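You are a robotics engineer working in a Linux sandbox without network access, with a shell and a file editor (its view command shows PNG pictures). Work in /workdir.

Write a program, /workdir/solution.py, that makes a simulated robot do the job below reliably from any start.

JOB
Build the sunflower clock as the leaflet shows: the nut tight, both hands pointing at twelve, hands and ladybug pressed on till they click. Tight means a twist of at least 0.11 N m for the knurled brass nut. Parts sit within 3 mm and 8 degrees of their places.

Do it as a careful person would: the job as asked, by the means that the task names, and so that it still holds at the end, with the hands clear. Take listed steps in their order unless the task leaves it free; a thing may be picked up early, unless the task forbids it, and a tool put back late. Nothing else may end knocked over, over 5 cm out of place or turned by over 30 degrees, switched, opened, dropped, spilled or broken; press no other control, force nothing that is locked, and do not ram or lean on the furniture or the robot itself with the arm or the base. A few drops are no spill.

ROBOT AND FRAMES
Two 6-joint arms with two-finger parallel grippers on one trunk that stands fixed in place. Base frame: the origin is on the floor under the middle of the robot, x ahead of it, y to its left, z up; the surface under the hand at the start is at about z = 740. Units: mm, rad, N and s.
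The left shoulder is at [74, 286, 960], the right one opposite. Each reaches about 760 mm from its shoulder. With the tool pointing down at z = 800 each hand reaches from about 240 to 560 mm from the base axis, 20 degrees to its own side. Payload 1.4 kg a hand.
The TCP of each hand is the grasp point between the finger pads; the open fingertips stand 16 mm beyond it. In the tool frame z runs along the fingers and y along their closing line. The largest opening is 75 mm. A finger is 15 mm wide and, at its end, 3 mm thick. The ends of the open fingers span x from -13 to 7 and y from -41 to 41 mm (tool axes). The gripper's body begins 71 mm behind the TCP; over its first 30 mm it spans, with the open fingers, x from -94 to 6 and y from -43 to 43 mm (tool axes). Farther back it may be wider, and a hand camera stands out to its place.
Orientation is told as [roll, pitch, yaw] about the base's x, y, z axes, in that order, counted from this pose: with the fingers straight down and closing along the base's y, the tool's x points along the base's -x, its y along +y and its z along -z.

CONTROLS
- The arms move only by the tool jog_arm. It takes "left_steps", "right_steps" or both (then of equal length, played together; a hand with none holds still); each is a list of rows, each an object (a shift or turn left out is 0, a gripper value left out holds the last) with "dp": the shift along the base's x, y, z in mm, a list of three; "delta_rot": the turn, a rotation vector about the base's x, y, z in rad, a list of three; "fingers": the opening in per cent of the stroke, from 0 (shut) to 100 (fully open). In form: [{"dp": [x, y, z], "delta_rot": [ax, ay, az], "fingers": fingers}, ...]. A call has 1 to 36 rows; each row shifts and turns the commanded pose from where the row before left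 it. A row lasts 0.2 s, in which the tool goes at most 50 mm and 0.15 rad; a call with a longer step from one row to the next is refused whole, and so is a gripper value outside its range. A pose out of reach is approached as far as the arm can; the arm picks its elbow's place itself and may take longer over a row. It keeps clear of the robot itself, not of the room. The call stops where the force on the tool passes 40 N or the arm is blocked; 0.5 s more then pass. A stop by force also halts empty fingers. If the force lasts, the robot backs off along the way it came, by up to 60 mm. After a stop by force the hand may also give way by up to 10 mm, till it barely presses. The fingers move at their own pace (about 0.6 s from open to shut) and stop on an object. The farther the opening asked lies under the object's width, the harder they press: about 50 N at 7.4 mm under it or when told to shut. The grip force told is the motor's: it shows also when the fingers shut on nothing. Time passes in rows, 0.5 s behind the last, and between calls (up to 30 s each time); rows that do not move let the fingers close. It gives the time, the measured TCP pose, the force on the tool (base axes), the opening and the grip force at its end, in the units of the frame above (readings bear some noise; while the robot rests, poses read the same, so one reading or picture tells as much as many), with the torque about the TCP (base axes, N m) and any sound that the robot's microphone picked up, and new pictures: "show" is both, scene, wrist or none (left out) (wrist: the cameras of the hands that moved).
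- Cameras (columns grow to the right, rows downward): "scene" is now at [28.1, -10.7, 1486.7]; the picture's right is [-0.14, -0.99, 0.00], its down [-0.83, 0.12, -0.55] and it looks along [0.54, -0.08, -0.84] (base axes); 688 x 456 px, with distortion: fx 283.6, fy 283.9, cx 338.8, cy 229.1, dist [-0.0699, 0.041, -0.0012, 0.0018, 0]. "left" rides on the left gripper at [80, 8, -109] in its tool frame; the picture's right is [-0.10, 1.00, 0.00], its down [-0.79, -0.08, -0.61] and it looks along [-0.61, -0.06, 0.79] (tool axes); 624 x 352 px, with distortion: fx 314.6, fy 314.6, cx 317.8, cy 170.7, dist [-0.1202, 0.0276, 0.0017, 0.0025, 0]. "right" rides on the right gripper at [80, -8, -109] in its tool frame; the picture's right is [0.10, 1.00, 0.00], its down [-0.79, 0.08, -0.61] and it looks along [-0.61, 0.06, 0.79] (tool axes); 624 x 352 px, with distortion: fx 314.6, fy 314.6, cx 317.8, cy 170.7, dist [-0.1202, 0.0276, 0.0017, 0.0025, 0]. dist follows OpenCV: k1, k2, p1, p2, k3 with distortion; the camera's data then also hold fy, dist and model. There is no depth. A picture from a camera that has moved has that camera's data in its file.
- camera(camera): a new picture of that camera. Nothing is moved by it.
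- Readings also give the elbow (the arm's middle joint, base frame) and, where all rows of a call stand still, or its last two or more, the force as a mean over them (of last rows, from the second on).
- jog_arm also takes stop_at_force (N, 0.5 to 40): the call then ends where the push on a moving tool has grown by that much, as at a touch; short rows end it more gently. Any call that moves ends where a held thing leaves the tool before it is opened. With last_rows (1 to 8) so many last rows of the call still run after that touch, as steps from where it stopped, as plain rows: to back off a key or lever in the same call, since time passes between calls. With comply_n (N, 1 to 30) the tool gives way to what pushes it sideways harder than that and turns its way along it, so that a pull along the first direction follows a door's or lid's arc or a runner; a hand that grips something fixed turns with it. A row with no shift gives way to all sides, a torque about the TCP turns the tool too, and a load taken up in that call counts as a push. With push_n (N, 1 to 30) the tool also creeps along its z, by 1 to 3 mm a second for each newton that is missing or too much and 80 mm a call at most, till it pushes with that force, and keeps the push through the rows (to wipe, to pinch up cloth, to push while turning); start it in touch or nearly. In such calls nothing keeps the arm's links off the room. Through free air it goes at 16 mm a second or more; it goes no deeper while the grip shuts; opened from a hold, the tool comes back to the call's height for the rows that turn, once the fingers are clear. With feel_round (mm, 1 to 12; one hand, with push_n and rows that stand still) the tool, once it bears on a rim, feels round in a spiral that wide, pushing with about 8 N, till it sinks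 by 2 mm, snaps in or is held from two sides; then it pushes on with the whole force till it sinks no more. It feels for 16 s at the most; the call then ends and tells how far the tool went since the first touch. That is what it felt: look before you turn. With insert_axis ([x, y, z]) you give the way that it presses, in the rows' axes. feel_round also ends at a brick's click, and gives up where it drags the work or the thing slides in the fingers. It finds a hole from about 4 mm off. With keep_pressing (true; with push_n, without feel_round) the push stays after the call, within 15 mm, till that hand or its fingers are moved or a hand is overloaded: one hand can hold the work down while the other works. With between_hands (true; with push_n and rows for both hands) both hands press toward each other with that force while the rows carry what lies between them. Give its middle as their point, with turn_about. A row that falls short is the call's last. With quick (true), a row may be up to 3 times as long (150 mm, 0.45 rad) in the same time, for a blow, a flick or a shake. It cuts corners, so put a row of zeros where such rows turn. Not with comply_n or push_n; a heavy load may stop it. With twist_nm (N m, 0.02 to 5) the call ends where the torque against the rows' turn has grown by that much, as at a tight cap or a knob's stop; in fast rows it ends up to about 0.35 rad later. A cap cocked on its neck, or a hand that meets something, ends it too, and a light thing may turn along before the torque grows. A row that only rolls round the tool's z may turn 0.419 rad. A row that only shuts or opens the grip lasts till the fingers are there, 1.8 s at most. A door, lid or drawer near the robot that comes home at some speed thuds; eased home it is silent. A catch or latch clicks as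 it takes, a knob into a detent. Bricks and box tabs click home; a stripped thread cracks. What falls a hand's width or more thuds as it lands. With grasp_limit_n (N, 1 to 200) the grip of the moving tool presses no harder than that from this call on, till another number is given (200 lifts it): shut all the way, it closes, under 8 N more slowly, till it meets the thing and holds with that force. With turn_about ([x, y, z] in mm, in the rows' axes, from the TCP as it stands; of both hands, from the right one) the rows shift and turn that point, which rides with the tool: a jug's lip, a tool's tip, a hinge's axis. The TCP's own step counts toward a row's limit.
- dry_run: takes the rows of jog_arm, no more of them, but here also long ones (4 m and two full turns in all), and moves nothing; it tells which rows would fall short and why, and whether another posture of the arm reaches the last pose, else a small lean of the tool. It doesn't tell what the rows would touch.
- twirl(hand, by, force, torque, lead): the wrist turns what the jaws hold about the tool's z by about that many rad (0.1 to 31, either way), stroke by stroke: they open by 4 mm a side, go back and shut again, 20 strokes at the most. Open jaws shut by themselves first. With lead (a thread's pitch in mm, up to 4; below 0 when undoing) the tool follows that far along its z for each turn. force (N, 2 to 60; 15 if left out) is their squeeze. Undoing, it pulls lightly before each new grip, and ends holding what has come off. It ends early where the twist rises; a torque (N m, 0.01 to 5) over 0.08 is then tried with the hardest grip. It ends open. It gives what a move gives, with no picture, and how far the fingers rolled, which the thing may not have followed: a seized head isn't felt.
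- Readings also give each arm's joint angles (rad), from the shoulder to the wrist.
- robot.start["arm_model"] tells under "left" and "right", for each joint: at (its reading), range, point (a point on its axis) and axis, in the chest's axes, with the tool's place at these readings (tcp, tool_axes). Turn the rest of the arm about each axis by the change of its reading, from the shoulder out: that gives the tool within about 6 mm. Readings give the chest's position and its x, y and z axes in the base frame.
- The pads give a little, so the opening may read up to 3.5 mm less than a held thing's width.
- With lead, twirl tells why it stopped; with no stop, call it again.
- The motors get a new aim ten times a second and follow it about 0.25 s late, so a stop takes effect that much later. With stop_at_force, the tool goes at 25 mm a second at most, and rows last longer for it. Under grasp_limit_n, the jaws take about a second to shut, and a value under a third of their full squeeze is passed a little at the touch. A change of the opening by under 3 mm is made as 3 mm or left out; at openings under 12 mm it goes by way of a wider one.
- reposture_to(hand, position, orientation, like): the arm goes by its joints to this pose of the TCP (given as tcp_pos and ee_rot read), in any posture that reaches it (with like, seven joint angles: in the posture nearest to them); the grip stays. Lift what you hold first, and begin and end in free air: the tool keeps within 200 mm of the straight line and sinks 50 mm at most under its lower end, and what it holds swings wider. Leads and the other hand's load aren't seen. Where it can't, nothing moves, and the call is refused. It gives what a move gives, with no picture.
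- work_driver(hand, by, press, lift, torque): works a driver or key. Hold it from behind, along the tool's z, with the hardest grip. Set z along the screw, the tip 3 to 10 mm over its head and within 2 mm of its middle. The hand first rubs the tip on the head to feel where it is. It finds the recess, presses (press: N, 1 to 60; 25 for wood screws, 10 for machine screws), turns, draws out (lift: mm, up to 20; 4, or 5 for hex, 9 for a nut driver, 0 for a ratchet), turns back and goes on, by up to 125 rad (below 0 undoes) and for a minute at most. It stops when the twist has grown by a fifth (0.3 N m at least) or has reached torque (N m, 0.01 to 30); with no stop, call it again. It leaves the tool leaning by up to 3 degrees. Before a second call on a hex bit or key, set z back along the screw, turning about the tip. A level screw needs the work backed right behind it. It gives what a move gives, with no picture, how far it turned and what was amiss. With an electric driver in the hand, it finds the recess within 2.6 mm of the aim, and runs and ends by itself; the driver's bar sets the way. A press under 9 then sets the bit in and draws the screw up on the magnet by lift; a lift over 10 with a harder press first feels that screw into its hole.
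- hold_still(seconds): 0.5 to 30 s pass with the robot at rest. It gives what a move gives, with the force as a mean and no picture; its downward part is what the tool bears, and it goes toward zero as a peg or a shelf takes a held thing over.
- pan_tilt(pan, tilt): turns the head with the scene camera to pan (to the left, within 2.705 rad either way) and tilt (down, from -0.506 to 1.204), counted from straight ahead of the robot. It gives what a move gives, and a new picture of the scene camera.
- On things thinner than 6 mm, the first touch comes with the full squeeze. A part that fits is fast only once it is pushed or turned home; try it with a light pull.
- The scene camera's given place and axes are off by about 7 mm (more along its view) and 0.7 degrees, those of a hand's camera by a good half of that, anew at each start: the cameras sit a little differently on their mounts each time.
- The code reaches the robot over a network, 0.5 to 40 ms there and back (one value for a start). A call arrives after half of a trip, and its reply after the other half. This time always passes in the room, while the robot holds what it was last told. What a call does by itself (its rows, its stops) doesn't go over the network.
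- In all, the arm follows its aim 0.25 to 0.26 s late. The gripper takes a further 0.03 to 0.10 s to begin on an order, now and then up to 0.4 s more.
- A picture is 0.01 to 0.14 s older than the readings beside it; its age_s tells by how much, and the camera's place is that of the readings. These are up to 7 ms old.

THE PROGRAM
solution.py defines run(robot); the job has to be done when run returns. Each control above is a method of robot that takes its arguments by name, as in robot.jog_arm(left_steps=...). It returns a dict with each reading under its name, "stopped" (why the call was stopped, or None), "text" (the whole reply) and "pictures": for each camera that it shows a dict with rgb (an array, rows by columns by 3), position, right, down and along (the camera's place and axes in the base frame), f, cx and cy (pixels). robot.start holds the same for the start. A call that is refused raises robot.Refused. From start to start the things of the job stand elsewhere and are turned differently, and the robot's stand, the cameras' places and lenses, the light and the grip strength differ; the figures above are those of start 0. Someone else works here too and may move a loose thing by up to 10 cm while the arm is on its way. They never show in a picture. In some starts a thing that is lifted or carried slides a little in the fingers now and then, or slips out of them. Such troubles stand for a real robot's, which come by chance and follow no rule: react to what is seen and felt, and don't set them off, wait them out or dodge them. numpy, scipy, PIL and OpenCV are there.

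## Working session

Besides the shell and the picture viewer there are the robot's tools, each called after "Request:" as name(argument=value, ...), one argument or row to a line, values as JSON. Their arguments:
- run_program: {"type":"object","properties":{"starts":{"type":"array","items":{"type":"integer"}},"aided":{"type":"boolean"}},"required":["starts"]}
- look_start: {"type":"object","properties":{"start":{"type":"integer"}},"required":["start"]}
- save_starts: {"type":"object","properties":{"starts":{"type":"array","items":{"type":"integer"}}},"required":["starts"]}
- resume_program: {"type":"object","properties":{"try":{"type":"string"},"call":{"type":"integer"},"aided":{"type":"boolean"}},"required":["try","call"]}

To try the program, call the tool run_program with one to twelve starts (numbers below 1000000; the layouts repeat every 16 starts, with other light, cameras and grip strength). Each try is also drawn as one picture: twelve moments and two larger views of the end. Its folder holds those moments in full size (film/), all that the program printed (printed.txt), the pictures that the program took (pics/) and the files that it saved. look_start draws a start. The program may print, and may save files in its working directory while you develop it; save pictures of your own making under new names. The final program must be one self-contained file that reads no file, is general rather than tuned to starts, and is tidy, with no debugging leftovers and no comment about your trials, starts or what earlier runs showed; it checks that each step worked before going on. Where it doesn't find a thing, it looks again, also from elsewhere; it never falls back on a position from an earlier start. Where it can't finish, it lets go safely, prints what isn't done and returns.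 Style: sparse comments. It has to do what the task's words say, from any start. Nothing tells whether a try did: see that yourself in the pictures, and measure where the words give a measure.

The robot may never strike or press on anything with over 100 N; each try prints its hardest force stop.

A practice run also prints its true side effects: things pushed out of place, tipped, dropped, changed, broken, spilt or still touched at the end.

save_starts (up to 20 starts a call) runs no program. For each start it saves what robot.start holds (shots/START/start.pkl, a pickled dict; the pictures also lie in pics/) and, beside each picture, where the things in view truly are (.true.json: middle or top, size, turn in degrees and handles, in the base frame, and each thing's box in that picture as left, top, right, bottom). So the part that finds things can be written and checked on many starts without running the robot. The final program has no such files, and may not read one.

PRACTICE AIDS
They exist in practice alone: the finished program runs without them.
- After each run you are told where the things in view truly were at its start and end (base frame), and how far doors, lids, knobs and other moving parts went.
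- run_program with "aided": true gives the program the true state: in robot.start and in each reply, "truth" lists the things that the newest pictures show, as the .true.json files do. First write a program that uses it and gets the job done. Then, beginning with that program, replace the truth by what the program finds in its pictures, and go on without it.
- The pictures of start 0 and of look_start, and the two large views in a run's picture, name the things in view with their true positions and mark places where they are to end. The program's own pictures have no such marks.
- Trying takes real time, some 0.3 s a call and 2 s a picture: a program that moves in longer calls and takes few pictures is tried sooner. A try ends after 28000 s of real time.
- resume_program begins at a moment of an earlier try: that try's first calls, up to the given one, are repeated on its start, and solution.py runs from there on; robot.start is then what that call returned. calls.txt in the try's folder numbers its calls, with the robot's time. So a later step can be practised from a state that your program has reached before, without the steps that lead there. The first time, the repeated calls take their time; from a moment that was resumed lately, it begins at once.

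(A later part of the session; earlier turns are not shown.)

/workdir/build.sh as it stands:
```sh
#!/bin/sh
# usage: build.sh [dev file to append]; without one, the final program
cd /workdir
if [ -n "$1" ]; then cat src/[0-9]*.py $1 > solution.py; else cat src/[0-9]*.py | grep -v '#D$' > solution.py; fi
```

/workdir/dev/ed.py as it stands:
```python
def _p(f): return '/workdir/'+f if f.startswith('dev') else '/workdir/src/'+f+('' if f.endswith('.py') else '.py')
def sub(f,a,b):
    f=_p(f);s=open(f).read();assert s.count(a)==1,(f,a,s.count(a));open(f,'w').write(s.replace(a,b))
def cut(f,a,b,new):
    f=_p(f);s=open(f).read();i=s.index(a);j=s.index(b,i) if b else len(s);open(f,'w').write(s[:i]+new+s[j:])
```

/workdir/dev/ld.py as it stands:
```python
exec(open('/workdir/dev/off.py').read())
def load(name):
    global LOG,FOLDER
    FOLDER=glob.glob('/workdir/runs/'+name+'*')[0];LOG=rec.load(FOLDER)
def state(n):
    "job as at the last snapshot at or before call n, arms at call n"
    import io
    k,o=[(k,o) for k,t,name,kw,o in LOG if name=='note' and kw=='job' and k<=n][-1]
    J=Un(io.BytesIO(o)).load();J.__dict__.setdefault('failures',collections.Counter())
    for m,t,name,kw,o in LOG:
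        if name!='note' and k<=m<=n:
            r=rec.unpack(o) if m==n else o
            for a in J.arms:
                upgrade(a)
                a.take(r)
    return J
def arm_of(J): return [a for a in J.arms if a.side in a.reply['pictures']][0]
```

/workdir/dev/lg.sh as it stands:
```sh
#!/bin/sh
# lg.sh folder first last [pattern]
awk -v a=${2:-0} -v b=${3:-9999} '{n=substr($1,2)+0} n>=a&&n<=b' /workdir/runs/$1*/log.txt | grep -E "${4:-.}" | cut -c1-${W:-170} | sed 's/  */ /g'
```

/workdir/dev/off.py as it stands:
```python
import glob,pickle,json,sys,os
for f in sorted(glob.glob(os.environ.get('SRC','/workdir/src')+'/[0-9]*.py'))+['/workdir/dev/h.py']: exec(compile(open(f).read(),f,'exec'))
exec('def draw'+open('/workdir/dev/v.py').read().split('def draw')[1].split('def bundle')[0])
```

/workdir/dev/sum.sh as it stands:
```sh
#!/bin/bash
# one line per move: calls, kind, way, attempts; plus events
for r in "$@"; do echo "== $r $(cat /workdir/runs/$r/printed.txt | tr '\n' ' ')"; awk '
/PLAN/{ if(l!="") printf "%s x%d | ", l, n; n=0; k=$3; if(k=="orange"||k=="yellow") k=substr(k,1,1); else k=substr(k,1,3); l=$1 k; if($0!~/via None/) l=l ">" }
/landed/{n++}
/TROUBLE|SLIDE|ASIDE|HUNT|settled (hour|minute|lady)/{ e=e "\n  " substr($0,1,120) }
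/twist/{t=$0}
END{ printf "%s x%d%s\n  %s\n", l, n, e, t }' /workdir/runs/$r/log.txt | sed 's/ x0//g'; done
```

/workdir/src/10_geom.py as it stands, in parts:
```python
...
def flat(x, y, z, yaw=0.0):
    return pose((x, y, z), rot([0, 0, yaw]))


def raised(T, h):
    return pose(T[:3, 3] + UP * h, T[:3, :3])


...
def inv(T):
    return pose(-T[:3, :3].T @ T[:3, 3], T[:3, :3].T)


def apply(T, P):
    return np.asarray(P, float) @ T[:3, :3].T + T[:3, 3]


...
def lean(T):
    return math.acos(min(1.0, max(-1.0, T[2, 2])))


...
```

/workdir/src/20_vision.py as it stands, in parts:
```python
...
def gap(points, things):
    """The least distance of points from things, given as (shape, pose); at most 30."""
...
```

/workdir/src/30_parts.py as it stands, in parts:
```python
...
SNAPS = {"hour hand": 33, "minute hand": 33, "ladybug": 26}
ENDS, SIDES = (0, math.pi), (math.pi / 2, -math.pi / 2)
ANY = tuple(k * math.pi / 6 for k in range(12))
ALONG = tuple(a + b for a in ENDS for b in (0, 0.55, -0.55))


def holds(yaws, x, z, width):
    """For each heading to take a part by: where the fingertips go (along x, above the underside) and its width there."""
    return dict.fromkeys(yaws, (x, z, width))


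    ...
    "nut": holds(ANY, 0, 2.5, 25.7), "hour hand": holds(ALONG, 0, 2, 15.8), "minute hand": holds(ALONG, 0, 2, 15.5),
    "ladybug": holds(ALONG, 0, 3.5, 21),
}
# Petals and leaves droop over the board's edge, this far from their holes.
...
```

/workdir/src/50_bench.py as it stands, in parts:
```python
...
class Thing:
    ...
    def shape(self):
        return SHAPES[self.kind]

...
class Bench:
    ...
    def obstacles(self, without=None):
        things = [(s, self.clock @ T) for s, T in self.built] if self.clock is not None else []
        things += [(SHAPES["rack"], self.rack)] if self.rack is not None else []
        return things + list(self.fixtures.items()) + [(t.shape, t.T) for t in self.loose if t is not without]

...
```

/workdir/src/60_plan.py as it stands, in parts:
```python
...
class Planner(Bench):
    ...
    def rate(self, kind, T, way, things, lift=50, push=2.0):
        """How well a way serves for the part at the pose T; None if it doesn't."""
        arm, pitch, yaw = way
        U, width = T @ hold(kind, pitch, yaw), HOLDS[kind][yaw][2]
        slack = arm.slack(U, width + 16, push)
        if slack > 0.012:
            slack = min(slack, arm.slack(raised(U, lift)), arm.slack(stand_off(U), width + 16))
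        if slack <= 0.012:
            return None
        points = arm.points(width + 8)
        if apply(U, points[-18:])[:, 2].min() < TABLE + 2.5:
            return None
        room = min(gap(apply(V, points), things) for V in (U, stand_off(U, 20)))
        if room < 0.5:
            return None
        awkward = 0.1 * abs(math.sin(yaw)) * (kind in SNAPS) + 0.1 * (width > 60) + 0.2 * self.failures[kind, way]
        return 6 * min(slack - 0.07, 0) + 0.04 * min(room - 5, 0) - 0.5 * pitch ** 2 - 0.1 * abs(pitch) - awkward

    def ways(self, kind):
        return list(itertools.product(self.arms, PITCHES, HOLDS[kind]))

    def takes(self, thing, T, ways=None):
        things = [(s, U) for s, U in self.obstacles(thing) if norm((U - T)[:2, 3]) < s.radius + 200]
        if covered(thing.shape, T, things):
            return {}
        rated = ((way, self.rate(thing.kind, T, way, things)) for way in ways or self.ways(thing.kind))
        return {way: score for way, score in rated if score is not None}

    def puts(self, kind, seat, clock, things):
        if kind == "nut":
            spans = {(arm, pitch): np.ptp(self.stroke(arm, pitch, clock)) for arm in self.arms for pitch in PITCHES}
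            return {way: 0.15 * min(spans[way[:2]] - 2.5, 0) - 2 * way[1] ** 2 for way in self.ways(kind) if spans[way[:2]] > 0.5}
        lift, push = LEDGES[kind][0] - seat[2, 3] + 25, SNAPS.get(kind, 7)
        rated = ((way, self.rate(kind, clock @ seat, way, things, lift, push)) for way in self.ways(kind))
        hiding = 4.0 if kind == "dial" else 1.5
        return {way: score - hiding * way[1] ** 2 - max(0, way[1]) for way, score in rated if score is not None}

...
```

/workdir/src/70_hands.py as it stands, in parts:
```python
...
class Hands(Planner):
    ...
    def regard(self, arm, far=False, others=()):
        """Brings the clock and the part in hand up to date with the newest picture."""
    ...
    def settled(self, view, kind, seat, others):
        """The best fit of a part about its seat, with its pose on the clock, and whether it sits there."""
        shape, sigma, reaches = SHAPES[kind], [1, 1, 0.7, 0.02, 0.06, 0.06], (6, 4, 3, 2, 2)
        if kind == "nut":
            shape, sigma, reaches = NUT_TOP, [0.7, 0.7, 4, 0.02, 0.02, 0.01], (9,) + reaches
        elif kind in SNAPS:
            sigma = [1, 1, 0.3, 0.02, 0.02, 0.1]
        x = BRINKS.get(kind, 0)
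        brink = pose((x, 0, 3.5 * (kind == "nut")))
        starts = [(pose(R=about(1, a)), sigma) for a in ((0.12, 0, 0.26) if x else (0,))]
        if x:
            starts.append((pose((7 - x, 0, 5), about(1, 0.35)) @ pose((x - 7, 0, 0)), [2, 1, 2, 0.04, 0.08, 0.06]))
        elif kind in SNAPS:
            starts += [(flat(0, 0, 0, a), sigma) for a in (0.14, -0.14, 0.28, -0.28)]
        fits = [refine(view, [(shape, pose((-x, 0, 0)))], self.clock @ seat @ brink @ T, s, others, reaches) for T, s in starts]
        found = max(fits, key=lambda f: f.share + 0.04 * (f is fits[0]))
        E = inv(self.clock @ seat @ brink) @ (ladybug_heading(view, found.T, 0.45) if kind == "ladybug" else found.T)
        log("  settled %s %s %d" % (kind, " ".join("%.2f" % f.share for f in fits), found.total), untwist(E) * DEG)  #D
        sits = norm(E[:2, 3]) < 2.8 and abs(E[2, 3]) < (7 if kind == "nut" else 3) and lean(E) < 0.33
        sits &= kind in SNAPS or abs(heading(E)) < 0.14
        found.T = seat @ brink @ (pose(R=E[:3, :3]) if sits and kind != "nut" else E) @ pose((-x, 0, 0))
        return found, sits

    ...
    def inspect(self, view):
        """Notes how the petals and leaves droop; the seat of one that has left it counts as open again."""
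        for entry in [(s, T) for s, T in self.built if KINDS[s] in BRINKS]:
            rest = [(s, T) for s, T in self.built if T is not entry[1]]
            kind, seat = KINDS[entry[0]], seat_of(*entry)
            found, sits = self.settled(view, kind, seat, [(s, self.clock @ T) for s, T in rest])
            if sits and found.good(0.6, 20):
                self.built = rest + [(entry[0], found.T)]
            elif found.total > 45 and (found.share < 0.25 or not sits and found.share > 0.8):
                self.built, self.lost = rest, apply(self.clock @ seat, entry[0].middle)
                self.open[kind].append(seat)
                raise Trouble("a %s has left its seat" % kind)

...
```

```bash
cd /workdir && cat > /tmp/e3.py <<'EOF'
exec(open('/workdir/dev/ed.py').read())
sub('30_parts','''    "ladybug": holds(ALONG, 0, 3.5, 21),
''','''    "ladybug": {**holds(ALONG, 0, 3.5, 21), **holds(ASKEW, 0.5, 2, 22), **holds(SIDES, 1.8, 1.5, 24.5)},
''')
sub('30_parts','''ALONG = tuple(a + b for a in ENDS for b in (0, 0.55, -0.55))
''','''ALONG = tuple(a + b for a in ENDS for b in (0, 0.55, -0.55))
ASKEW = tuple(a + b for a in ENDS for b in (0.85, -0.85))
''')
sub('60_plan','''        awkward = 0.1 * abs(math.sin(yaw)) * (kind in SNAPS) + 0.1 * (width > 60) + 0.2 * self.failures[kind, way]
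''','''        awkward = 0.1 * (width > 60) + 0.2 * self.failures[kind, way]
        if kind in SNAPS:
            awkward += abs(math.sin(yaw)) * (0.1 if yaw in ALONG else 0.8)
''')
sub('60_plan','''        rated = ((way, self.rate(kind, clock @ seat, way, things, lift, push)) for way in self.ways(kind))
''','''        firm = [way for way in self.ways(kind) if kind not in SNAPS or way[2] in ALONG]
        rated = ((way, self.rate(kind, clock @ seat, way, things, lift, push)) for way in firm)
''')
EOF
python /tmp/e3.py; ./build.sh dev/h.py; grep -h "PLAN ladybug" runs/04*/log.txt | awk '!s[substr($0,index($0,"[ ")>0?index($0,"bug"):1,12)]++' | head -0; for r in runs/04*; do grep -m1 "PLAN ladybug" $r/log.txt 2>/dev/null| cut -c1-90; done
cat > /tmp/b2.py <<'EOF'
exec(open('/workdir/dev/ld.py').read())
load('045_start117');J=state(524)
t=[t for t in J.loose if t.kind=='ladybug'][0]
print(J.clock[:2,3])
for x in range(560,741,30):
    row=[]
    for y in range(-360,121,40):
        a=b=0
        for h in np.arange(6)*math.pi/6+.1:
            t.T=flat(x,y,740,h)
            if gap(apply(raised(t.T,1),t.shape.points),J.obstacles(t))<3: a=b=-1;break
            w=J.takes(t,t.T)
            a+=any(k[2] in ALONG for k in w);b+=bool(w)
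        row.append('%d%d'%(a,b) if a>=0 else '..')
    print(x,*row)
EOF
time python /tmp/b2.py
```

```text
[455] PLAN ladybug [ 301.3 -184.7] ('right', 0.0, 0) seat [-172.    0.] via None
[576] PLAN ladybug [ 584.8 -202.7] ('right', 0.13, 3.14) seat [-172.    0.] via None
[580] PLAN ladybug [ 638.8 -259.7] ('right', -0.63, -0.55) seat [-172.    0.] via [370. -2
[594] PLAN ladybug [ 701.8 -246.2] ('right', -0.63, 3.69) seat [-172.    0.] via [ 350. -1
[552] PLAN ladybug [ 674.8 -318.2] ('right', -0.5, 3.14) seat [-172.    0.] via [ 350. -22
[559] PLAN ladybug [ 486.4 -397.4] ('right', 0.0, 3.14) seat [-172.    0.] via None
[467] PLAN ladybug [ 525.3 -332.1] ('right', -0.2, 3.14) seat [-172.    0.] via [310. -80.
[649] PLAN ladybug [ 365.8 -342.2] ('right', 0.0, 3.14) seat [-172.    0.] via [ 330. -100
[463] PLAN ladybug [ 571.3 -351.2] ('right', 0.13, -0.55) seat [-172.    0.] via None
[535] PLAN ladybug [ 344.5 -229.7] ('right', -0.2, 2.59) seat [-172.    0.] via None
[523] PLAN ladybug [629.8 -97.7] ('right', -0.63, 3.69) seat [-172.    0.] via [ 290. -180
[505] PLAN ladybug [ 545.8 -354.5] ('right', -0.2, 0) seat [-172.    0.] via None
[ 442.4 -105.3]
560 .. .. 66 66 66 .. 11 .. 66 66 66 66 66
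590 .. 66 66 66 66 66 66 66 66 66 66 66 66
620 .. 66 66 66 66 66 66 66 66 66 66 66 66
650 66 66 66 56 66 56 46 46 66 66 56 56 66
680 66 66 56 56 56 56 46 46 35 56 56 56 56
710 56 46 56 .. .. .. .. .. .. .. .. .. ..
740 35 45 36 .. .. .. .. .. .. .. .. .. ..
real	0m16.998s
user	0m26.353s
sys	0m0.397s
```

```bash
cd /workdir && cat > /tmp/e4.py <<'EOF'
exec(open('/workdir/dev/ed.py').read())
sub('70_hands','''        found = max(fits, key=lambda f: f.share + 0.04 * (f is fits[0]))
        E = ''','''        found = max(fits, key=lambda f: f.share + 0.04 * (f is fits[0]) - 0.15 * (lean(inv(self.clock) @ f.T) > 0.33))
        E = ''')
sub('70_hands','''"a %s has left its seat"''','''"one %s has left its seat"''')
EOF
python /tmp/e4.py; ./build.sh; python dev/lint.py; ./build.sh dev/h.py; cat > /tmp/b3.py <<'EOF'
os_=__import__('os');os_.environ['V']='1'
exec(open('/workdir/dev/ld.py').read())
load('045_start117')
for n in (343,354):
    J=state(n);arm=arm_of(J)
    try: J.inspect(J.regard(arm,far=True))
    except Trouble as e: print('TROUBLE',e)
EOF
python /tmp/b3.py | grep -E "orange|TROUBLE"
```

```text
undefined set()
long []
  settled orange petal 0.98 0.88 0.99 0.99 88 [-0.3 -0.3  0.   0.2  8.9  0.1]
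  settled orange petal 0.88 0.93 0.57 0.62 79 [ 0.2  0.   0.2 -0.  -0.4 -0.5]
  settled orange petal 1.00 0.96 0.95 0.96 73 [-0.2  0.1 -0.  -0.1  8.6  0.2]
  settled orange petal 0.90 0.87 0.95 0.98 68 [-0.9  0.8  1.7 -1.4  9.4 -0.4]
  settled orange petal 1.00 0.95 1.00 1.00 81 [-0.4  0.2 -0.1 -0.2  9.9  0.6]
  settled orange petal 0.86 0.82 0.84 0.85 62 [-0.1 -0.4 -0.1  0.1 10.4  0.5]
```

```bash
cd /workdir && cp -r src old/src_046 && ./build.sh dev/h.py
```

```text
(no output)
```

Request:
run_program(
  starts=[119,122,124,125,126,116,120,131],
  aided=true,
)

```text
start 119: the program ran to its end; ended at 1169 s after 589 calls; force stops 0; side effects: none; picture: runs/046_start119/film.png
truly, at the start (base frame, mm): green clock back middle [446.0, -117.0, 758.0], turned -107.0 degrees; black clock movement middle [478.0, -354.0, 772.0], turned -77.0 degrees; orange petal middle [382.0, 92.0, 747.0], turned -136.0 degrees; yellow petal middle [587.0, 260.0, 747.0], turned -86.0 degrees; yellow petal middle [362.0, 447.0, 747.0], turned 36.0 degrees; orange petal middle [475.0, 122.0, 747.0], turned -8.0 degrees; yellow petal middle [458.0, 296.0, 747.0], turned -77.0 degrees; yellow petal middle [670.0, 116.0, 747.0], turned -3.0 degrees; orange petal middle [372.0, 343.0, 747.0], turned 56.0 degrees; yellow petal middle [581.0, 83.0, 747.0], turned 96.0 degrees; yellow petal middle [506.0, 376.0, 747.0], turned -177.0 degrees; orange petal middle [437.0, 201.0, 747.0], turned -61.0 degrees; yellow petal middle [663.0, -150.0, 747.0], turned -24.0 degrees; yellow petal middle [674.0, 11.0, 747.0], turned 171.0 degrees; brown clock dial middle [570.0, -491.0, 771.0], turned -93.0 degrees; green leaf middle [329.0, -335.0, 747.0], turned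 138.0 degrees
truly, at the end (base frame, mm): green clock back middle [446.0, -96.0, 758.0], turned -107.0 degrees; black clock movement middle [493.0, -110.0, 780.0], turned -108.0 degrees; orange petal middle [466.0, -195.0, 763.0], turned -107.0 degrees; yellow petal middle [428.0, -171.0, 763.0], turned -137.0 degrees; yellow petal middle [406.0, -130.0, 763.0], turned -168.0 degrees; orange petal middle [519.0, -26.0, 763.0], turned 73.0 degrees; yellow petal middle [433.0, -45.0, 763.0], turned 133.0 degrees; yellow petal middle [512.0, -197.0, 763.0], turned -77.0 degrees; orange petal middle [408.0, -84.0, 763.0], turned 162.0 degrees; yellow petal middle [558.0, -50.0, 763.0], turned 44.0 degrees; yellow petal middle [473.0, -24.0, 763.0], turned 103.0 degrees; orange petal middle [578.0, -137.0, 763.0], turned -17.0 degrees; yellow petal middle [580.0, -91.0, 763.0], turned 12.0 degrees; yellow petal middle [553.0, -175.0, 763.0], turned -47.0 degrees; brown clock dial middle [492.0, -111.0, 778.0], turned -106.0 degrees; green leaf middle [342.0, -109.0, 762.0], turned -107.0 degrees
real 2416 s, 589 calls

start 122: the program ran to its end; ended at 1534 s after 982 calls; force stops 0; side effects: sc hour is still touched; picture: runs/046_start122/film.png
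truly, at the start (base frame, mm): green clock back middle [461.0, -100.0, 758.0], turned -90.0 degrees; black clock movement middle [663.0, -136.0, 772.0], turned 135.0 degrees; orange petal middle [374.0, 58.0, 747.0], turned 156.0 degrees; yellow petal middle [381.0, 173.0, 747.0], turned 100.0 degrees; yellow petal middle [400.0, 390.0, 747.0], turned 172.0 degrees; orange petal middle [593.0, 331.0, 747.0], turned 97.0 degrees; yellow petal middle [300.0, 208.0, 747.0], turned 33.0 degrees; yellow petal middle [357.0, 311.0, 747.0], turned 25.0 degrees; orange petal middle [661.0, -34.0, 747.0], turned 42.0 degrees; yellow petal middle [500.0, 118.0, 747.0], turned -103.0 degrees; yellow petal middle [512.0, 328.0, 747.0], turned -108.0 degrees; orange petal middle [571.0, 127.0, 747.0], turned -97.0 degrees; yellow petal middle [532.0, 231.0, 747.0], turned 27.0 degrees; yellow petal middle [664.0, 97.0, 747.0], turned 78.0 degrees; brown clock dial middle [648.0, -461.0, 771.0], turned -86.0 degrees; green leaf middle [313.0, -383.0, 747.0], turned 152.0 degrees
truly, at the end (base frame, mm): green clock back middle [419.0, -85.0, 758.0], turned -140.0 degrees; black clock movement middle [451.0, -122.0, 780.0], turned -140.0 degrees; orange petal middle [383.0, -180.0, 763.0], turned -140.0 degrees; yellow petal middle [467.0, -210.0, 763.0], turned -80.0 degrees; yellow petal middle [435.0, -35.0, 763.0], turned 101.0 degrees; orange petal middle [518.0, -64.0, 763.0], turned 44.0 degrees; yellow petal middle [535.0, -152.0, 763.0], turned -20.0 degrees; yellow petal middle [480.0, -39.0, 763.0], turned 72.0 degrees; orange petal middle [509.0, -190.0, 763.0], turned -50.0 degrees; yellow petal middle [364.0, -138.0, 763.0], turned -170.0 degrees; yellow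 petal middle [367.0, -93.0, 763.0], turned 160.0 degrees; orange petal middle [392.0, -56.0, 763.0], turned 134.0 degrees; yellow petal middle [421.0, -207.0, 763.0], turned -110.0 degrees; yellow petal middle [539.0, -107.0, 763.0], turned 10.0 degrees; brown clock dial middle [451.0, -123.0, 778.0], turned -140.0 degrees; green leaf middle [324.0, -41.0, 762.0], turned -140.0 degrees
halted
real 4034 s, 982 calls

start 124: the program ran to its end; ended at 1017 s after 509 calls; force stops 0; side effects: none; picture: runs/046_start124/film.png
truly, at the start (base frame, mm): green clock back middle [509.0, -62.0, 758.0], turned -5.0 degrees; black clock movement middle [517.0, -256.0, 772.0], turned -96.0 degrees; orange petal middle [318.0, -75.0, 747.0], turned -28.0 degrees; yellow petal middle [280.0, 445.0, 747.0], turned -136.0 degrees; yellow petal middle [281.0, 114.0, 747.0], turned 63.0 degrees; orange petal middle [414.0, 142.0, 747.0], turned 124.0 degrees; yellow petal middle [323.0, 16.0, 747.0], turned 10.0 degrees; yellow petal middle [499.0, 451.0, 747.0], turned 84.0 degrees; orange petal middle [627.0, 230.0, 747.0], turned 110.0 degrees; yellow petal middle [507.0, 146.0, 747.0], turned -91.0 degrees; yellow petal middle [329.0, 253.0, 747.0], turned 84.0 degrees; orange petal middle [442.0, 365.0, 747.0], turned 75.0 degrees; yellow petal middle [512.0, 248.0, 747.0], turned -157.0 degrees; yellow petal middle [592.0, 134.0, 747.0], turned 53.0 degrees; brown clock dial middle [587.0, -419.0, 771.0], turned -106.0 degrees; green leaf middle [293.0, -151.0, 747.0], turned -170.0 degrees
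truly, at the end (base frame, mm): green clock back middle [456.0, -154.0, 758.0], turned -5.0 degrees; black clock movement middle [460.0, -105.0, 780.0], turned -5.0 degrees; orange petal middle [452.0, -194.0, 763.0], turned -95.0 degrees; yellow petal middle [540.0, -66.0, 763.0], turned 25.0 degrees; yellow petal middle [532.0, -155.0, 763.0], turned -35.0 degrees; orange petal middle [371.0, -98.0, 763.0], turned 176.0 degrees; yellow petal middle [497.0, -185.0, 763.0], turned -65.0 degrees; yellow petal middle [409.0, -178.0, 763.0], turned -124.0 degrees; orange petal middle [548.0, -112.0, 763.0], turned -5.0 degrees; yellow petal middle [422.0, -24.0, 763.0], turned 116.0 degrees; yellow petal middle [380.0, -143.0, 763.0], turned -155.0 degrees; orange petal middle [467.0, -16.0, 763.0], turned 85.0 degrees; yellow petal middle [387.0, -54.0, 763.0], turned 145.0 degrees; yellow petal middle [510.0, -31.0, 763.0], turned 56.0 degrees; brown clock dial middle [460.0, -105.0, 778.0], turned -5.0 degrees; green leaf middle [405.0, -246.0, 762.0], turned 175.0 degrees
real 1976 s, 509 calls

start 125: the program ran to its end; ended at 1094 s after 594 calls; force stops 0; side effects: none; picture: runs/046_start125/film.png
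truly, at the start (base frame, mm): green clock back middle [440.0, -137.0, 758.0], turned -91.0 degrees; black clock movement middle [496.0, -278.0, 772.0], turned -91.0 degrees; orange petal middle [485.0, 120.0, 747.0], turned -83.0 degrees; yellow petal middle [401.0, 187.0, 747.0], turned -99.0 degrees; yellow petal middle [639.0, 399.0, 747.0], turned 120.0 degrees; orange petal middle [521.0, 15.0, 747.0], turned 103.0 degrees; yellow petal middle [347.0, 305.0, 747.0], turned 90.0 degrees; yellow petal middle [398.0, 81.0, 747.0], turned -84.0 degrees; orange petal middle [577.0, 105.0, 747.0], turned -5.0 degrees; yellow petal middle [662.0, -111.0, 747.0], turned 104.0 degrees; yellow petal middle [570.0, 313.0, 747.0], turned 30.0 degrees; orange petal middle [448.0, 372.0, 747.0], turned 113.0 degrees; yellow petal middle [612.0, 223.0, 747.0], turned 134.0 degrees; yellow petal middle [637.0, 27.0, 747.0], turned 150.0 degrees; brown clock dial middle [578.0, -463.0, 771.0], turned -71.0 degrees; green leaf middle [318.0, -299.0, 747.0], turned -15.0 degrees
truly, at the end (base frame, mm): green clock back middle [439.0, -138.0, 758.0], turned -91.0 degrees; black clock movement middle [488.0, -139.0, 780.0], turned -93.0 degrees; orange petal middle [576.0, -141.0, 763.0], turned -1.0 degrees; yellow petal middle [531.0, -216.0, 763.0], turned -61.0 degrees; yellow petal middle [534.0, -63.0, 763.0], turned 60.0 degrees; orange petal middle [490.0, -50.0, 763.0], turned 89.0 degrees; yellow petal middle [445.0, -61.0, 763.0], turned 118.0 degrees; yellow petal middle [410.0, -181.0, 763.0], turned -152.0 degrees; orange petal middle [485.0, -228.0, 763.0], turned -91.0 degrees; yellow petal middle [564.0, -185.0, 763.0], turned -31.0 degrees; yellow petal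 middle [441.0, -214.0, 763.0], turned -122.0 degrees; orange petal middle [399.0, -136.0, 763.0], turned 178.0 degrees; yellow petal middle [412.0, -93.0, 763.0], turned 148.0 degrees; yellow petal middle [566.0, -96.0, 763.0], turned 29.0 degrees; brown clock dial middle [488.0, -140.0, 778.0], turned -90.0 degrees; green leaf middle [341.0, -178.0, 762.0], turned -91.0 degrees
real 2266 s, 594 calls

start 126: the program ran to its end; ended at 1001 s after 524 calls; force stops 0; side effects: none; picture: runs/046_start126/film.png
truly, at the start (base frame, mm): green clock back middle [461.0, -150.0, 758.0], turned -90.0 degrees; black clock movement middle [480.0, -355.0, 772.0], turned -20.0 degrees; orange petal middle [283.0, 1.0, 747.0], turned 56.0 degrees; yellow petal middle [382.0, 176.0, 747.0], turned -88.0 degrees; yellow petal middle [302.0, 104.0, 747.0], turned -73.0 degrees; orange petal middle [457.0, -274.0, 747.0], turned -168.0 degrees; yellow petal middle [321.0, 279.0, 747.0], turned 24.0 degrees; yellow petal middle [475.0, 288.0, 747.0], turned -109.0 degrees; orange petal middle [462.0, 94.0, 747.0], turned -164.0 degrees; yellow petal middle [556.0, 44.0, 747.0], turned 110.0 degrees; yellow petal middle [402.0, -1.0, 747.0], turned -83.0 degrees; orange petal middle [639.0, 137.0, 747.0], turned 26.0 degrees; yellow petal middle [550.0, 144.0, 747.0], turned 108.0 degrees; yellow petal middle [658.0, -99.0, 747.0], turned 92.0 degrees; brown clock dial middle [596.0, -513.0, 771.0], turned -88.0 degrees; green leaf middle [317.0, -380.0, 747.0], turned 162.0 degrees
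truly, at the end (base frame, mm): green clock back middle [459.0, -152.0, 758.0], turned -90.0 degrees; black clock movement middle [508.0, -152.0, 780.0], turned -91.0 degrees; orange petal middle [508.0, -241.0, 763.0], turned -90.0 degrees; yellow petal middle [585.0, -196.0, 763.0], turned -30.0 degrees; yellow petal middle [553.0, -229.0, 763.0], turned -60.0 degrees; orange petal middle [508.0, -63.0, 763.0], turned 90.0 degrees; yellow petal middle [431.0, -196.0, 763.0], turned -150.0 degrees; yellow petal middle [464.0, -75.0, 763.0], turned 120.0 degrees; orange petal middle [419.0, -151.0, 763.0], turned 180.0 degrees; yellow petal middle [553.0, -75.0, 763.0], turned 62.0 degrees; yellow petal middle [463.0, -229.0, 763.0], turned -120.0 degrees; orange petal middle [597.0, -152.0, 763.0], turned 0.0 degrees; yellow petal middle [432.0, -107.0, 763.0], turned 150.0 degrees; yellow petal middle [586.0, -108.0, 763.0], turned 30.0 degrees; brown clock dial middle [508.0, -152.0, 778.0], turned -89.0 degrees; green leaf middle [363.0, -195.0, 762.0], turned -90.0 degrees
real 2026 s, 524 calls

start 116: the program ran to its end; ended at 1431 s after 971 calls; force stops 0; side effects: sc ladybug is still touched; picture: runs/046_start116/film.png
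truly, at the start (base frame, mm): green clock back middle [377.0, -47.0, 758.0], turned -88.0 degrees; black clock movement middle [440.0, -216.0, 772.0], turned -123.0 degrees; orange petal middle [254.0, 196.0, 747.0], turned -89.0 degrees; yellow petal middle [380.0, 326.0, 747.0], turned 63.0 degrees; yellow petal middle [483.0, 350.0, 747.0], turned -170.0 degrees; orange petal middle [287.0, 393.0, 747.0], turned -110.0 degrees; yellow petal middle [312.0, 303.0, 747.0], turned 101.0 degrees; yellow petal middle [324.0, 495.0, 747.0], turned 34.0 degrees; orange petal middle [389.0, 104.0, 747.0], turned 30.0 degrees; yellow petal middle [658.0, 288.0, 747.0], turned 22.0 degrees; yellow petal middle [558.0, 475.0, 747.0], turned 78.0 degrees; orange petal middle [509.0, 241.0, 747.0], turned -131.0 degrees; yellow petal middle [364.0, 215.0, 747.0], turned 22.0 degrees; yellow petal middle [561.0, 154.0, 747.0], turned 20.0 degrees; brown clock dial middle [521.0, -382.0, 771.0], turned -91.0 degrees; green leaf middle [266.0, -247.0, 747.0], turned 80.0 degrees
truly, at the end (base frame, mm): green clock back middle [376.0, -50.0, 758.0], turned -85.0 degrees; orange petal middle [432.0, -134.0, 763.0], turned -85.0 degrees; yellow petal middle [375.0, 27.0, 763.0], turned 123.0 degrees; yellow petal middle [345.0, -8.0, 763.0], turned 154.0 degrees; orange petal middle [418.0, 42.0, 763.0], turned 94.0 degrees; yellow petal middle [498.0, 4.0, 763.0], turned 34.0 degrees; yellow petal middle [351.0, -96.0, 763.0], turned -147.0 degrees; orange petal middle [513.0, -39.0, 763.0], turned 4.0 degrees; yellow petal middle [505.0, -85.0, 763.0], turned -26.0 degrees; yellow petal middle [386.0, -126.0, 763.0], turned -116.0 degrees; orange petal middle [336.0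, -53.0, 763.0], turned -176.0 degrees; yellow petal middle [463.0, 34.0, 763.0], turned 64.0 degrees; yellow petal middle [475.0, -120.0, 763.0], turned -56.0 degrees; brown clock dial middle [424.0, -47.0, 778.0], turned -85.0 degrees; green leaf middle [284.0, -101.0, 762.0], turned -85.0 degrees; green leaf middle [277.0, -15.0, 762.0], turned 95.0 degrees
halted
real 3574 s, 971 calls

start 120: the program ran to its end; ended at 1235 s after 633 calls; force stops 0; side effects: none; picture: runs/046_start120/film.png
truly, at the start (base frame, mm): green clock back middle [485.0, -79.0, 758.0], turned -90.0 degrees; black clock movement middle [531.0, -255.0, 772.0], turned -69.0 degrees; orange petal middle [612.0, 78.0, 747.0], turned 117.0 degrees; yellow petal middle [526.0, 129.0, 747.0], turned -135.0 degrees; yellow petal middle [361.0, 390.0, 747.0], turned -135.0 degrees; yellow petal middle [638.0, 210.0, 747.0], turned 151.0 degrees; yellow petal middle [535.0, 398.0, 747.0], turned -168.0 degrees; orange petal middle [422.0, 146.0, 747.0], turned -17.0 degrees; yellow petal middle [499.0, 217.0, 747.0], turned 85.0 degrees; yellow petal middle [349.0, 199.0, 747.0], turned -97.0 degrees; orange petal middle [695.0, -23.0, 747.0], turned 88.0 degrees; yellow petal middle [449.0, 427.0, 747.0], turned -117.0 degrees; yellow petal middle [675.0, -154.0, 747.0], turned -52.0 degrees; brown clock dial middle [675.0, -415.0, 771.0], turned -80.0 degrees; green leaf middle [375.0, -266.0, 747.0], turned -25.0 degrees; green leaf middle [454.0, -228.0, 747.0], turned -95.0 degrees
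truly, at the end (base frame, mm): green clock back middle [458.0, -91.0, 758.0], turned -161.0 degrees; black clock movement middle [474.0, -138.0, 780.0], turned -162.0 degrees; orange petal middle [444.0, -53.0, 763.0], turned 112.0 degrees; yellow petal middle [456.0, -224.0, 763.0], turned -102.0 degrees; yellow petal middle [415.0, -204.0, 763.0], turned -132.0 degrees; orange petal middle [390.0, -166.0, 763.0], turned -161.0 degrees; yellow petal middle [540.0, -196.0, 763.0], turned -42.0 degrees; yellow petal middle [387.0, -119.0, 763.0], turned 168.0 degrees; orange petal middle [558.0, -108.0, 763.0], turned 19.0 degrees; yellow petal middle [532.0, -70.0, 763.0], turned 49.0 degrees; yellow petal middle [492.0, -50.0, 763.0], turned 76.0 degrees; orange petal middle [502.0, -221.0, 763.0], turned -71.0 degrees; yellow petal middle [407.0, -79.0, 763.0], turned 139.0 degrees; yellow petal middle [561.0, -155.0, 763.0], turned -12.0 degrees; brown clock dial middle [474.0, -138.0, 778.0], turned -162.0 degrees; green leaf middle [468.0, 13.0, 762.0], turned 19.0 degrees
real 2631 s, 633 calls

start 131: the program ran to its end; ended at 1143 s after 648 calls; force stops 0; side effects: none; picture: runs/046_start131/film.png
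truly, at the start (base frame, mm): green clock back middle [405.0, -208.0, 758.0], turned -89.0 degrees; black clock movement middle [438.0, -396.0, 772.0], turned -90.0 degrees; orange petal middle [322.0, -70.0, 747.0], turned 31.0 degrees; yellow petal middle [645.0, 156.0, 747.0], turned 122.0 degrees; yellow petal middle [263.0, 241.0, 747.0], turned 27.0 degrees; orange petal middle [475.0, -64.0, 747.0], turned 132.0 degrees; yellow petal middle [274.0, 141.0, 747.0], turned -77.0 degrees; yellow petal middle [389.0, 265.0, 747.0], turned 84.0 degrees; orange petal middle [550.0, 101.0, 747.0], turned -10.0 degrees; yellow petal middle [601.0, 7.0, 747.0], turned 60.0 degrees; yellow petal middle [479.0, 246.0, 747.0], turned -7.0 degrees; orange petal middle [451.0, 89.0, 747.0], turned -151.0 degrees; yellow petal middle [362.0, 84.0, 747.0], turned 97.0 degrees; yellow petal middle [599.0, -181.0, 747.0], turned -45.0 degrees; brown clock dial middle [544.0, -575.0, 771.0], turned -122.0 degrees; green leaf middle [281.0, -438.0, 747.0], turned 52.0 degrees
truly, at the end (base frame, mm): green clock back middle [403.0, -209.0, 758.0], turned -90.0 degrees; black clock movement middle [452.0, -209.0, 780.0], turned -90.0 degrees; orange petal middle [541.0, -208.0, 763.0], turned 0.0 degrees; yellow petal middle [529.0, -163.0, 763.0], turned 30.0 degrees; yellow petal middle [375.0, -165.0, 763.0], turned 150.0 degrees; orange petal middle [451.0, -120.0, 763.0], turned 90.0 degrees; yellow petal middle [376.0, -253.0, 763.0], turned -150.0 degrees; yellow petal middle [407.0, -132.0, 763.0], turned 120.0 degrees; orange petal middle [363.0, -209.0, 763.0], turned -179.0 degrees; yellow petal middle [408.0, -286.0, 763.0], turned -119.0 degrees; yellow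 petal middle [497.0, -285.0, 763.0], turned -60.0 degrees; orange petal middle [454.0, -298.0, 763.0], turned -88.0 degrees; yellow petal middle [496.0, -132.0, 763.0], turned 60.0 degrees; yellow petal middle [529.0, -252.0, 763.0], turned -29.0 degrees; brown clock dial middle [452.0, -209.0, 778.0], turned -89.0 degrees; green leaf middle [307.0, -253.0, 762.0], turned -90.0 degrees
real 2646 s, 648 calls
```

```bash
cd /workdir; dev/sum.sh 046_start119 046_start122 046_start124 046_start125 046_start126 046_start116 046_start120 046_start131
```

```text
== 046_start119 real 2416 s, 589 calls 
[9]mov | [22]mov x1 | [38]o x1 | [54]o | [59]o x1 | [75]o x1 | [90]o> | [98]o x1 | [116]y x1 | [131]y x1 | [147]y x2 | [169]y x1 | [185]y> | [196]y x1 | [211]y | [228]y x1 | [255]y x3 | [288]y | [297]y> | [313]y x1 | [328]lea x2 | [350]lea x1 | [364]dia | [370]dia | [372]dia x1 | [391]nut x1 | [492]hou x2 | [526]min x1 | [547]lad> | [548]lad> | [558]lad x2
  [14] TROUBLE the clock isn't where it was
  [220] TROUBLE the clock isn't where it was
  [246] TROUBLE the clock isn't where it was
  [255] HUNT yellow petal [573.3 -30.  755. ] 0
  [288] SLIDE [ 36.8 -51.5   1.    0.2  -0.1  -0. ] []
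  [308] TROUBLE the yellow petal isn't where it was
  [365] TROUBLE the clock isn't where it was
  [526]   settled hour hand 0.73 0.73 0.75 0.33 0.33 100 [-0.5  0.4  0.  -0.2 -0.5  0.1]
  [547]   settled minute hand 0.85 0.84 0.88 0.31 0.33 145 [ 0.8 -0.2  0.  -0.  -0.  -0.2]
  [588]   settled ladybug 0.61 0.60 0.64 0.51 0.51 69 [ 0.1  0.1 -0.  -0.1  0.2  0.2]
  [489]   twist [30.8 29.8 28.7 21.7 20.7] False
== 046_start122 halted real 4034 s, 982 calls 
[9]mov> | [15]mov> | [25]mov> | [34]mov x1 | [48]o x1 | [63]o | [68]o x1 | [87]o x1 | [104]o | [114]o> | [123]o x1 | [138]y x1 | [153]y | [160]y x1 | [174]y x1 | [190]y x1 | [209]y> | [217]y x1 | [239]y> | [248]y> | [257]y x1 | [276]y x2 | [304]y> | [315]y x1 | [330]lea x1 | [344]lea x1 | [365]dia> | [367]dia> | [376]dia x1 | [394]nut x1 | [423]hou x12 | [606]hou x12 | [790]hou x12
  [10] TROUBLE the movement isn't where it was
  [16] TROUBLE the movement isn't where it was
  [25] HUNT movement [ 652.6 -127.4  755. ] 0
  [104] SLIDE [-59.9 -20.4  -0.3   0.1  -0.3 -51.6] []
  [155] TROUBLE the yellow petal isn't under the fingers
  [598] TROUBLE the hour hand doesn't go into its seat
  [782] TROUBLE the hour hand doesn't go into its seat
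  [982] TROUBLE the hour hand doesn't go into its seat
  [420]   twist [20.2 22.2 19.1 13.1 16.1] False
== 046_start124 real 1976 s, 509 calls 
[10]mov x1 | [34]o x1 | [52]o | [57]o x1 | [73]o x1 | [88]o> | [97]o> | [105]o> | [116]o x1 | [131]y x1 | [152]y x1 | [170]y x1 | [185]y x1 | [199]y> | [207]y x1 | [223]y x1 | [241]y> | [249]y x1 | [265]y> | [274]y x1 | [290]lea x1 | [305]lea x2 | [332]dia | [334]dia x1 | [353]nut x1 | [435]hou x2 | [470]min x1 | [486]lad x1
  [88] SLIDE [-104.8   51.    -1.1   -0.1    0.3   -0. ] ['leaf']
  [88] ASIDE leaf
  [97] SLIDE [-104.8   51.    -1.1   -0.1    0.3   -0. ] []
  [470]   settled hour hand 0.79 0.77 0.78 0.40 0.41 102 [-1.  -0.5  0.   0.  -0.3 -0.1]
  [486]   settled minute hand 0.80 0.45 0.80 0.35 0.40 122 [-0.3 -0.3  0.  -0.1 -0.4 -0.5]
  [508]   settled ladybug 0.51 0.54 0.52 0.52 0.50 59 [ 0.3  0.2 -0.  -0.1  0.1 -1.3]
  [432]   twist [21. 16. 16. 15. 21.] False
== 046_start125 real 2266 s, 594 calls 
[9]mov x1 | [28]o | [30]o x1 | [45]o> | [50]o x1 | [64]o> | [72]o x2 | [96]o> | [105]o x1 | [120]y x1 | [135]y x1 | [152]y x1 | [166]y> | [174]y x1 | [192]y> | [201]y x1 | [215]y> | [224]y x1 | [242]y> | [252]y x1 | [268]y> | [270]y x3 | [309]lea x1 | [325]lea x1 | [339]dia | [341]dia | [342]dia> | [351]dia x1 | [371]nut x1 | [465]hou x2 | [495]min x3 | [537]lad x5
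  [495]   settled hour hand 0.78 0.78 0.80 0.39 0.37 96 [-0.   0.   0.1  0.  -0.5  0.2]
  [537]   settled minute hand 0.90 0.91 0.90 0.41 0.38 91 [ 0.1 -0.1  0.1  0.2  0.1 -0.9]
  [593]   settled ladybug 0.73 0.75 0.76 0.72 0.74 59 [-0.   0.3  0.  -0.  -0.1  0.8]
  [462]   twist [29.  30.9 28.9 23.9 21.9] False
== 046_start126 real 2026 s, 524 calls 
[9]mov x1 | [23]o x1 | [43]o x1 | [58]o x1 | [72]o> | [77]o> | [86]o x1 | [101]y x1 | [119]y x1 | [133]y x1 | [149]y x1 | [165]y> | [173]y x1 | [189]y x1 | [210]y> | [220]y x1 | [234]y> | [243]y x2 | [273]lea x2 | [294]lea x1 | [312]dia> | [314]dia> | [322]dia x1 | [341]nut x1 | [432]hou x1 | [451]min x3 | [506]lad x1
  [451]   settled hour hand 0.72 0.71 0.71 0.39 0.40 87 [-1.  -0.4 -0.   0.1 -0.7  0.3]
  [506]   settled minute hand 0.79 0.78 0.81 0.38 0.40 108 [ 0.1  0.3  0.   0.  -0.3 -0.7]
  [523]   settled ladybug 0.91 0.91 0.83 0.87 0.81 46 [ 0.2  0.2  0.  -0.1 -0.   1.6]
  [429]   twist [22. 21. 17. 20. 15.] False
== 046_start116 halted real 3574 s, 971 calls 
[9]mov x2 | [44]o | [46]o x1 | [62]o | [67]o x1 | [81]o x1 | [100]o x1 | [117]y x1 | [134]y x1 | [149]y x1 | [165]y x1 | [180]y x1 | [194]y x1 | [210]y x1 | [231]y | [240]y x1 | [259]lea x1 | [279]lea x1 | [294]dia | [296]dia x1 | [315]nut x1 | [418]hou x1 | [441]min x4 | [483]lad x12 | [621]lad x12 | [794]lad x12
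  [231] ASIDE ladybug
  [441]   settled hour hand 0.93 0.93 0.93 0.37 0.94 107 [ 0.3 -0.8  0.1  0.1  0.  -0.7]
  [483]   settled minute hand 0.95 0.95 0.96 0.31 0.39 127 [-0.1  0.   0.1 -0.1 -0.2 -0.4]
  [613] TROUBLE the ladybug doesn't go into its seat
  [786] TROUBLE the ladybug doesn't go into its seat
  [971] TROUBLE the ladybug doesn't go into its seat
  [415]   twist [20.9 16.9 14.9 15.  20. ] False
== 046_start120 real 2631 s, 633 calls 
[9]mov x1 | [23]o | [28]o x1 | [42]o> | [50]o x1 | [70]o x1 | [85]o | [94]o | [103]o> | [105]o | [110]o | [118]o> | [128]o x5 | [173]y x1 | [199]y x1 | [226]y x1 | [247]y> | [257]y x1 | [275]y> | [284]y x1 | [300]y x2 | [330]y> | [340]y> | [348]y | [350]y x1 | [370]y> | [381]y x1 | [398]lea x1 | [418]lea x1 | [435]dia | [437]dia x1 | [461]nut x1 | [563]hou x1 | [584]min x1 | [602]lad | [603]lad> | [611]lad x1
  [85] SLIDE [-60.  -40.   -1.7   0.   -0.2 -51.6] ['leaf']
  [85] ASIDE leaf
  [94] SLIDE [-60.  -40.   -1.7   0.   -0.2 -51.6] []
  [105] TROUBLE the orange petal can't be brought to its seat
  [110] SLIDE [ 15.3 -12.9  -0.9   0.    0.2 -22.9] []
  [584]   settled hour hand 0.80 0.80 0.78 0.34 0.35 88 [ 0.3 -0.2  0.   0.1 -0.1 -0.3]
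  [602]   settled minute hand 0.89 0.89 0.90 0.41 0.39 111 [ 0.4 -0.1  0.  -0.  -0.2 -0.3]
  [632]   settled ladybug 1.00 1.00 1.00 1.00 1.00 46 [-0.1  0.3 -0.  -0.  -0.   0. ]
  [560]   twist [23.9 24.9 22.  16.9 20.9] False
== 046_start131 real 2646 s, 648 calls 
[9]mov | [16]mov x1 | [34]o x1 | [51]o x1 | [66]o x1 | [84]o> | [89]o> | [97]o x1 | [113]y x1 | [130]y x1 | [149]y x1 | [164]y x1 | [183]y> | [191]y x1 | [206]y> | [215]y x2 | [235]y> | [244]y x1 | [261]y> | [271]y x1 | [287]lea x3 | [322]lea x2 | [344]dia | [346]dia | [347]dia x1 | [364]nut x1 | [462]hou x1 | [482]min x2 | [508]lad> | [516]lad x11
  [11] TROUBLE the movement isn't under the fingers
  [482]   settled hour hand 0.86 0.87 0.86 0.39 0.48 89 [-0.  -0.7  0.  -0.  -0.5 -0.6]
  [508]   settled minute hand 0.89 0.89 0.89 0.42 0.42 111 [ 0.2 -0.1  0.  -0.1 -0.2 -0.1]
  [647]   settled ladybug 0.98 0.98 0.98 1.00 0.94 46 [-0.1  0.8 -0.  -0.1 -0.   0.3]
  [459]   twist [27. 26. 25. 25. 23.] False
```

```bash
cd /workdir && export W=150; dev/lg.sh 046_start122 394 470 | grep -vE "\] clock|aimed" | awk '!/\] (nut|hour hand) /||!(s[$1]++)'
```

```text
[394] settled dial 0.62 142 [-0. -1.2 0.9 0. -0.4 -0. ]
[394] PLAN nut [ 369.5 -480.5] ('right', 0.0, 1.05) seat [0. 0.] via None
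[395] rack 0.83 0.32 z 744.1 [-8. -2.1 4.1 -0. -0.6 1.4]
[395] nut 0.73 73 [-0.1 -0.2 0. 0. -0. -0.9]
[396] nut 0.48 45 [-0.2 -2.1 -0. -0. -0. 2. ]
[397] miss [ 0.5 -1.5 -0.5 -0.3 -0.1 0.3]
[398] nut 0.39 29 [-0.1 0.5 0. 0. 0. -0.3]
[399] nut 0.71 53 [ 0.5 0.1 0. -0.4 0.4 0.2]
[399] over [-5.3 1.3 46.2 1. 0.1 1. ]
[400] nut 0.78 59 [ 0.5 0.1 0. -0.2 0.3 0.2]
[400] hover [ 3.1 -1. 33.2 0.1 0.2 -0.3]
[401] nut 0.71 53 [ 0.6 0. -0.2 -0.5 0.5 -0.1]
[401] hover [ 1.2 -0.5 23.2 -0. -0.1 -0.1]
[405] landed None [-0.9 -1.2 13.3] [-0.1 -1.6 8.6 -0.5 0.3 -0.1] [-1.2, 0.4, 4.2] False
[408] settled nut 0.41 76 [ 0.1 0.6 -1.5 -0.3 0.1 0. ]
[411] stop 2.5 -0.05 stopped in row 21 (right hand)
[412] slow 2.50 0.124 lead 0.026
[412] twist [8.] False
[413] slow 2.62 0.128 lead 0.023
[413] twist [9.] False
[414] slow 2.75 0.122 lead 0.027
[414] twist [9.9] False
[415] stop 3.5 0.02 stopped in row 7 (right hand):
[416] slow 3.54 0.124 lead 0.028
[420] twist [20.2 22.2 19.1 13.1 16.1] False
[423] PLAN hour hand [ 411.4 -472.4] ('right', 0.0, 0) seat [0. 0.] via None
[424] rack 0.78 0.41 z 743.6 [ 0.7 2.3 -0.5 -0.1 1.3 0.5]
[424] hour hand 0.84 84 [-2. -0.1 0. -0. -0.2 -0.2]
[425] hour hand 0.80 72 [-0.5 -0.6 -0. 0. -0.2 -0.4]
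[426] miss [ 2.5 1.2 -1.2 -0.2 -0.4 -0.3]
[427] hour hand 0.64 41 [ 0.6 -0.2 0. 0. -0.2 0.9]
[428] hour hand 0.64 41 [-0.1 0.1 0.1 -0. -0.2 -0.1]
[428] over [-0.9 0.6 38.5 -0.1 0.7 -0.1]
[429] hour hand 0.62 40 [-0.1 0. 0.1 0. -0.2 0. ]
[429] hover [ 1.4 1. 24.1 -0.1 0.1 -0.2]
[437] landed 7.800000000000004 [ 0.4 1.2 10. ] [-0.2 0.2 6.7 -0.8 0.8 0.1] [1.0, 0.1, 6.4] False
[439] hour hand 0.57 37 [-0. -0. 0.2 -0. -0.6 -0. ]
[439] hover [ 0.9 -0.1 12.8 0.1 -0. -0.5]
[443] landed None [ 0. -0.1 4.8] [-0.2 -0. 4.4 -0.2 0.5 0.3] [1.5, 0.3, 8.1] False
[444] hour hand 0.47 30 [ 0.1 -0.1 0.2 -0. -0.4 0.2]
[444] poised [ 0.5 0.1 5.6 -0. 0.6 0.1]
[445] press 12 [0.5, -0.5, 11.2] False [-0.1 -0.7 -1.2]
[446] press 17 [1.0, 0.2, 14.2] False [-0.2 -1.1 -1.6]
[447] press 23 [0.5, 0.6, 19.8] False [-0.1 -1.7 -2.6]
[448] press 30 [-0.8, 0.2, 24.7] False [-1.2 -2.2 -4.4]
[451] hour hand 0.56 36 [-0. -0. 0.1 -0. -0.1 -0. ]
[451] hover [ 0. -1. 10.2 -0.6 0.2 -0.2]
[461] landed None [-0.3 1. 7.2] [-0.2 0.4 3.7 -0.3 0.3 -0.1] [0.2, -0.3, 6.6] False
[462] hour hand 0.44 28 [-0. -0.1 0.1 -0. -0.1 0.2]
[462] poised [-0.2 0.2 5.3 -0.3 0.4 -0. ]
[463] press 12 [0.0, -0.7, 10.8] False [-0.1 -0.9 -1. ]
[464] press 17 [0.5, -0.1, 15.1] False [-0.3 -1. -1.7]
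[465] press 23 [-0.2, -0.7, 23.1] False [-0.5 -1.2 -3.4]
[466] press 30 [0.3, 0.3, 26.6] False [-2.3 -2.2 -5.1]
[469] hour hand 0.48 31 [-0.1 -0. 0.1 -0. -0. -0. ]
[469] hover [-0.5 0.2 8.4 -0.4 -0.1 -0. ]
```

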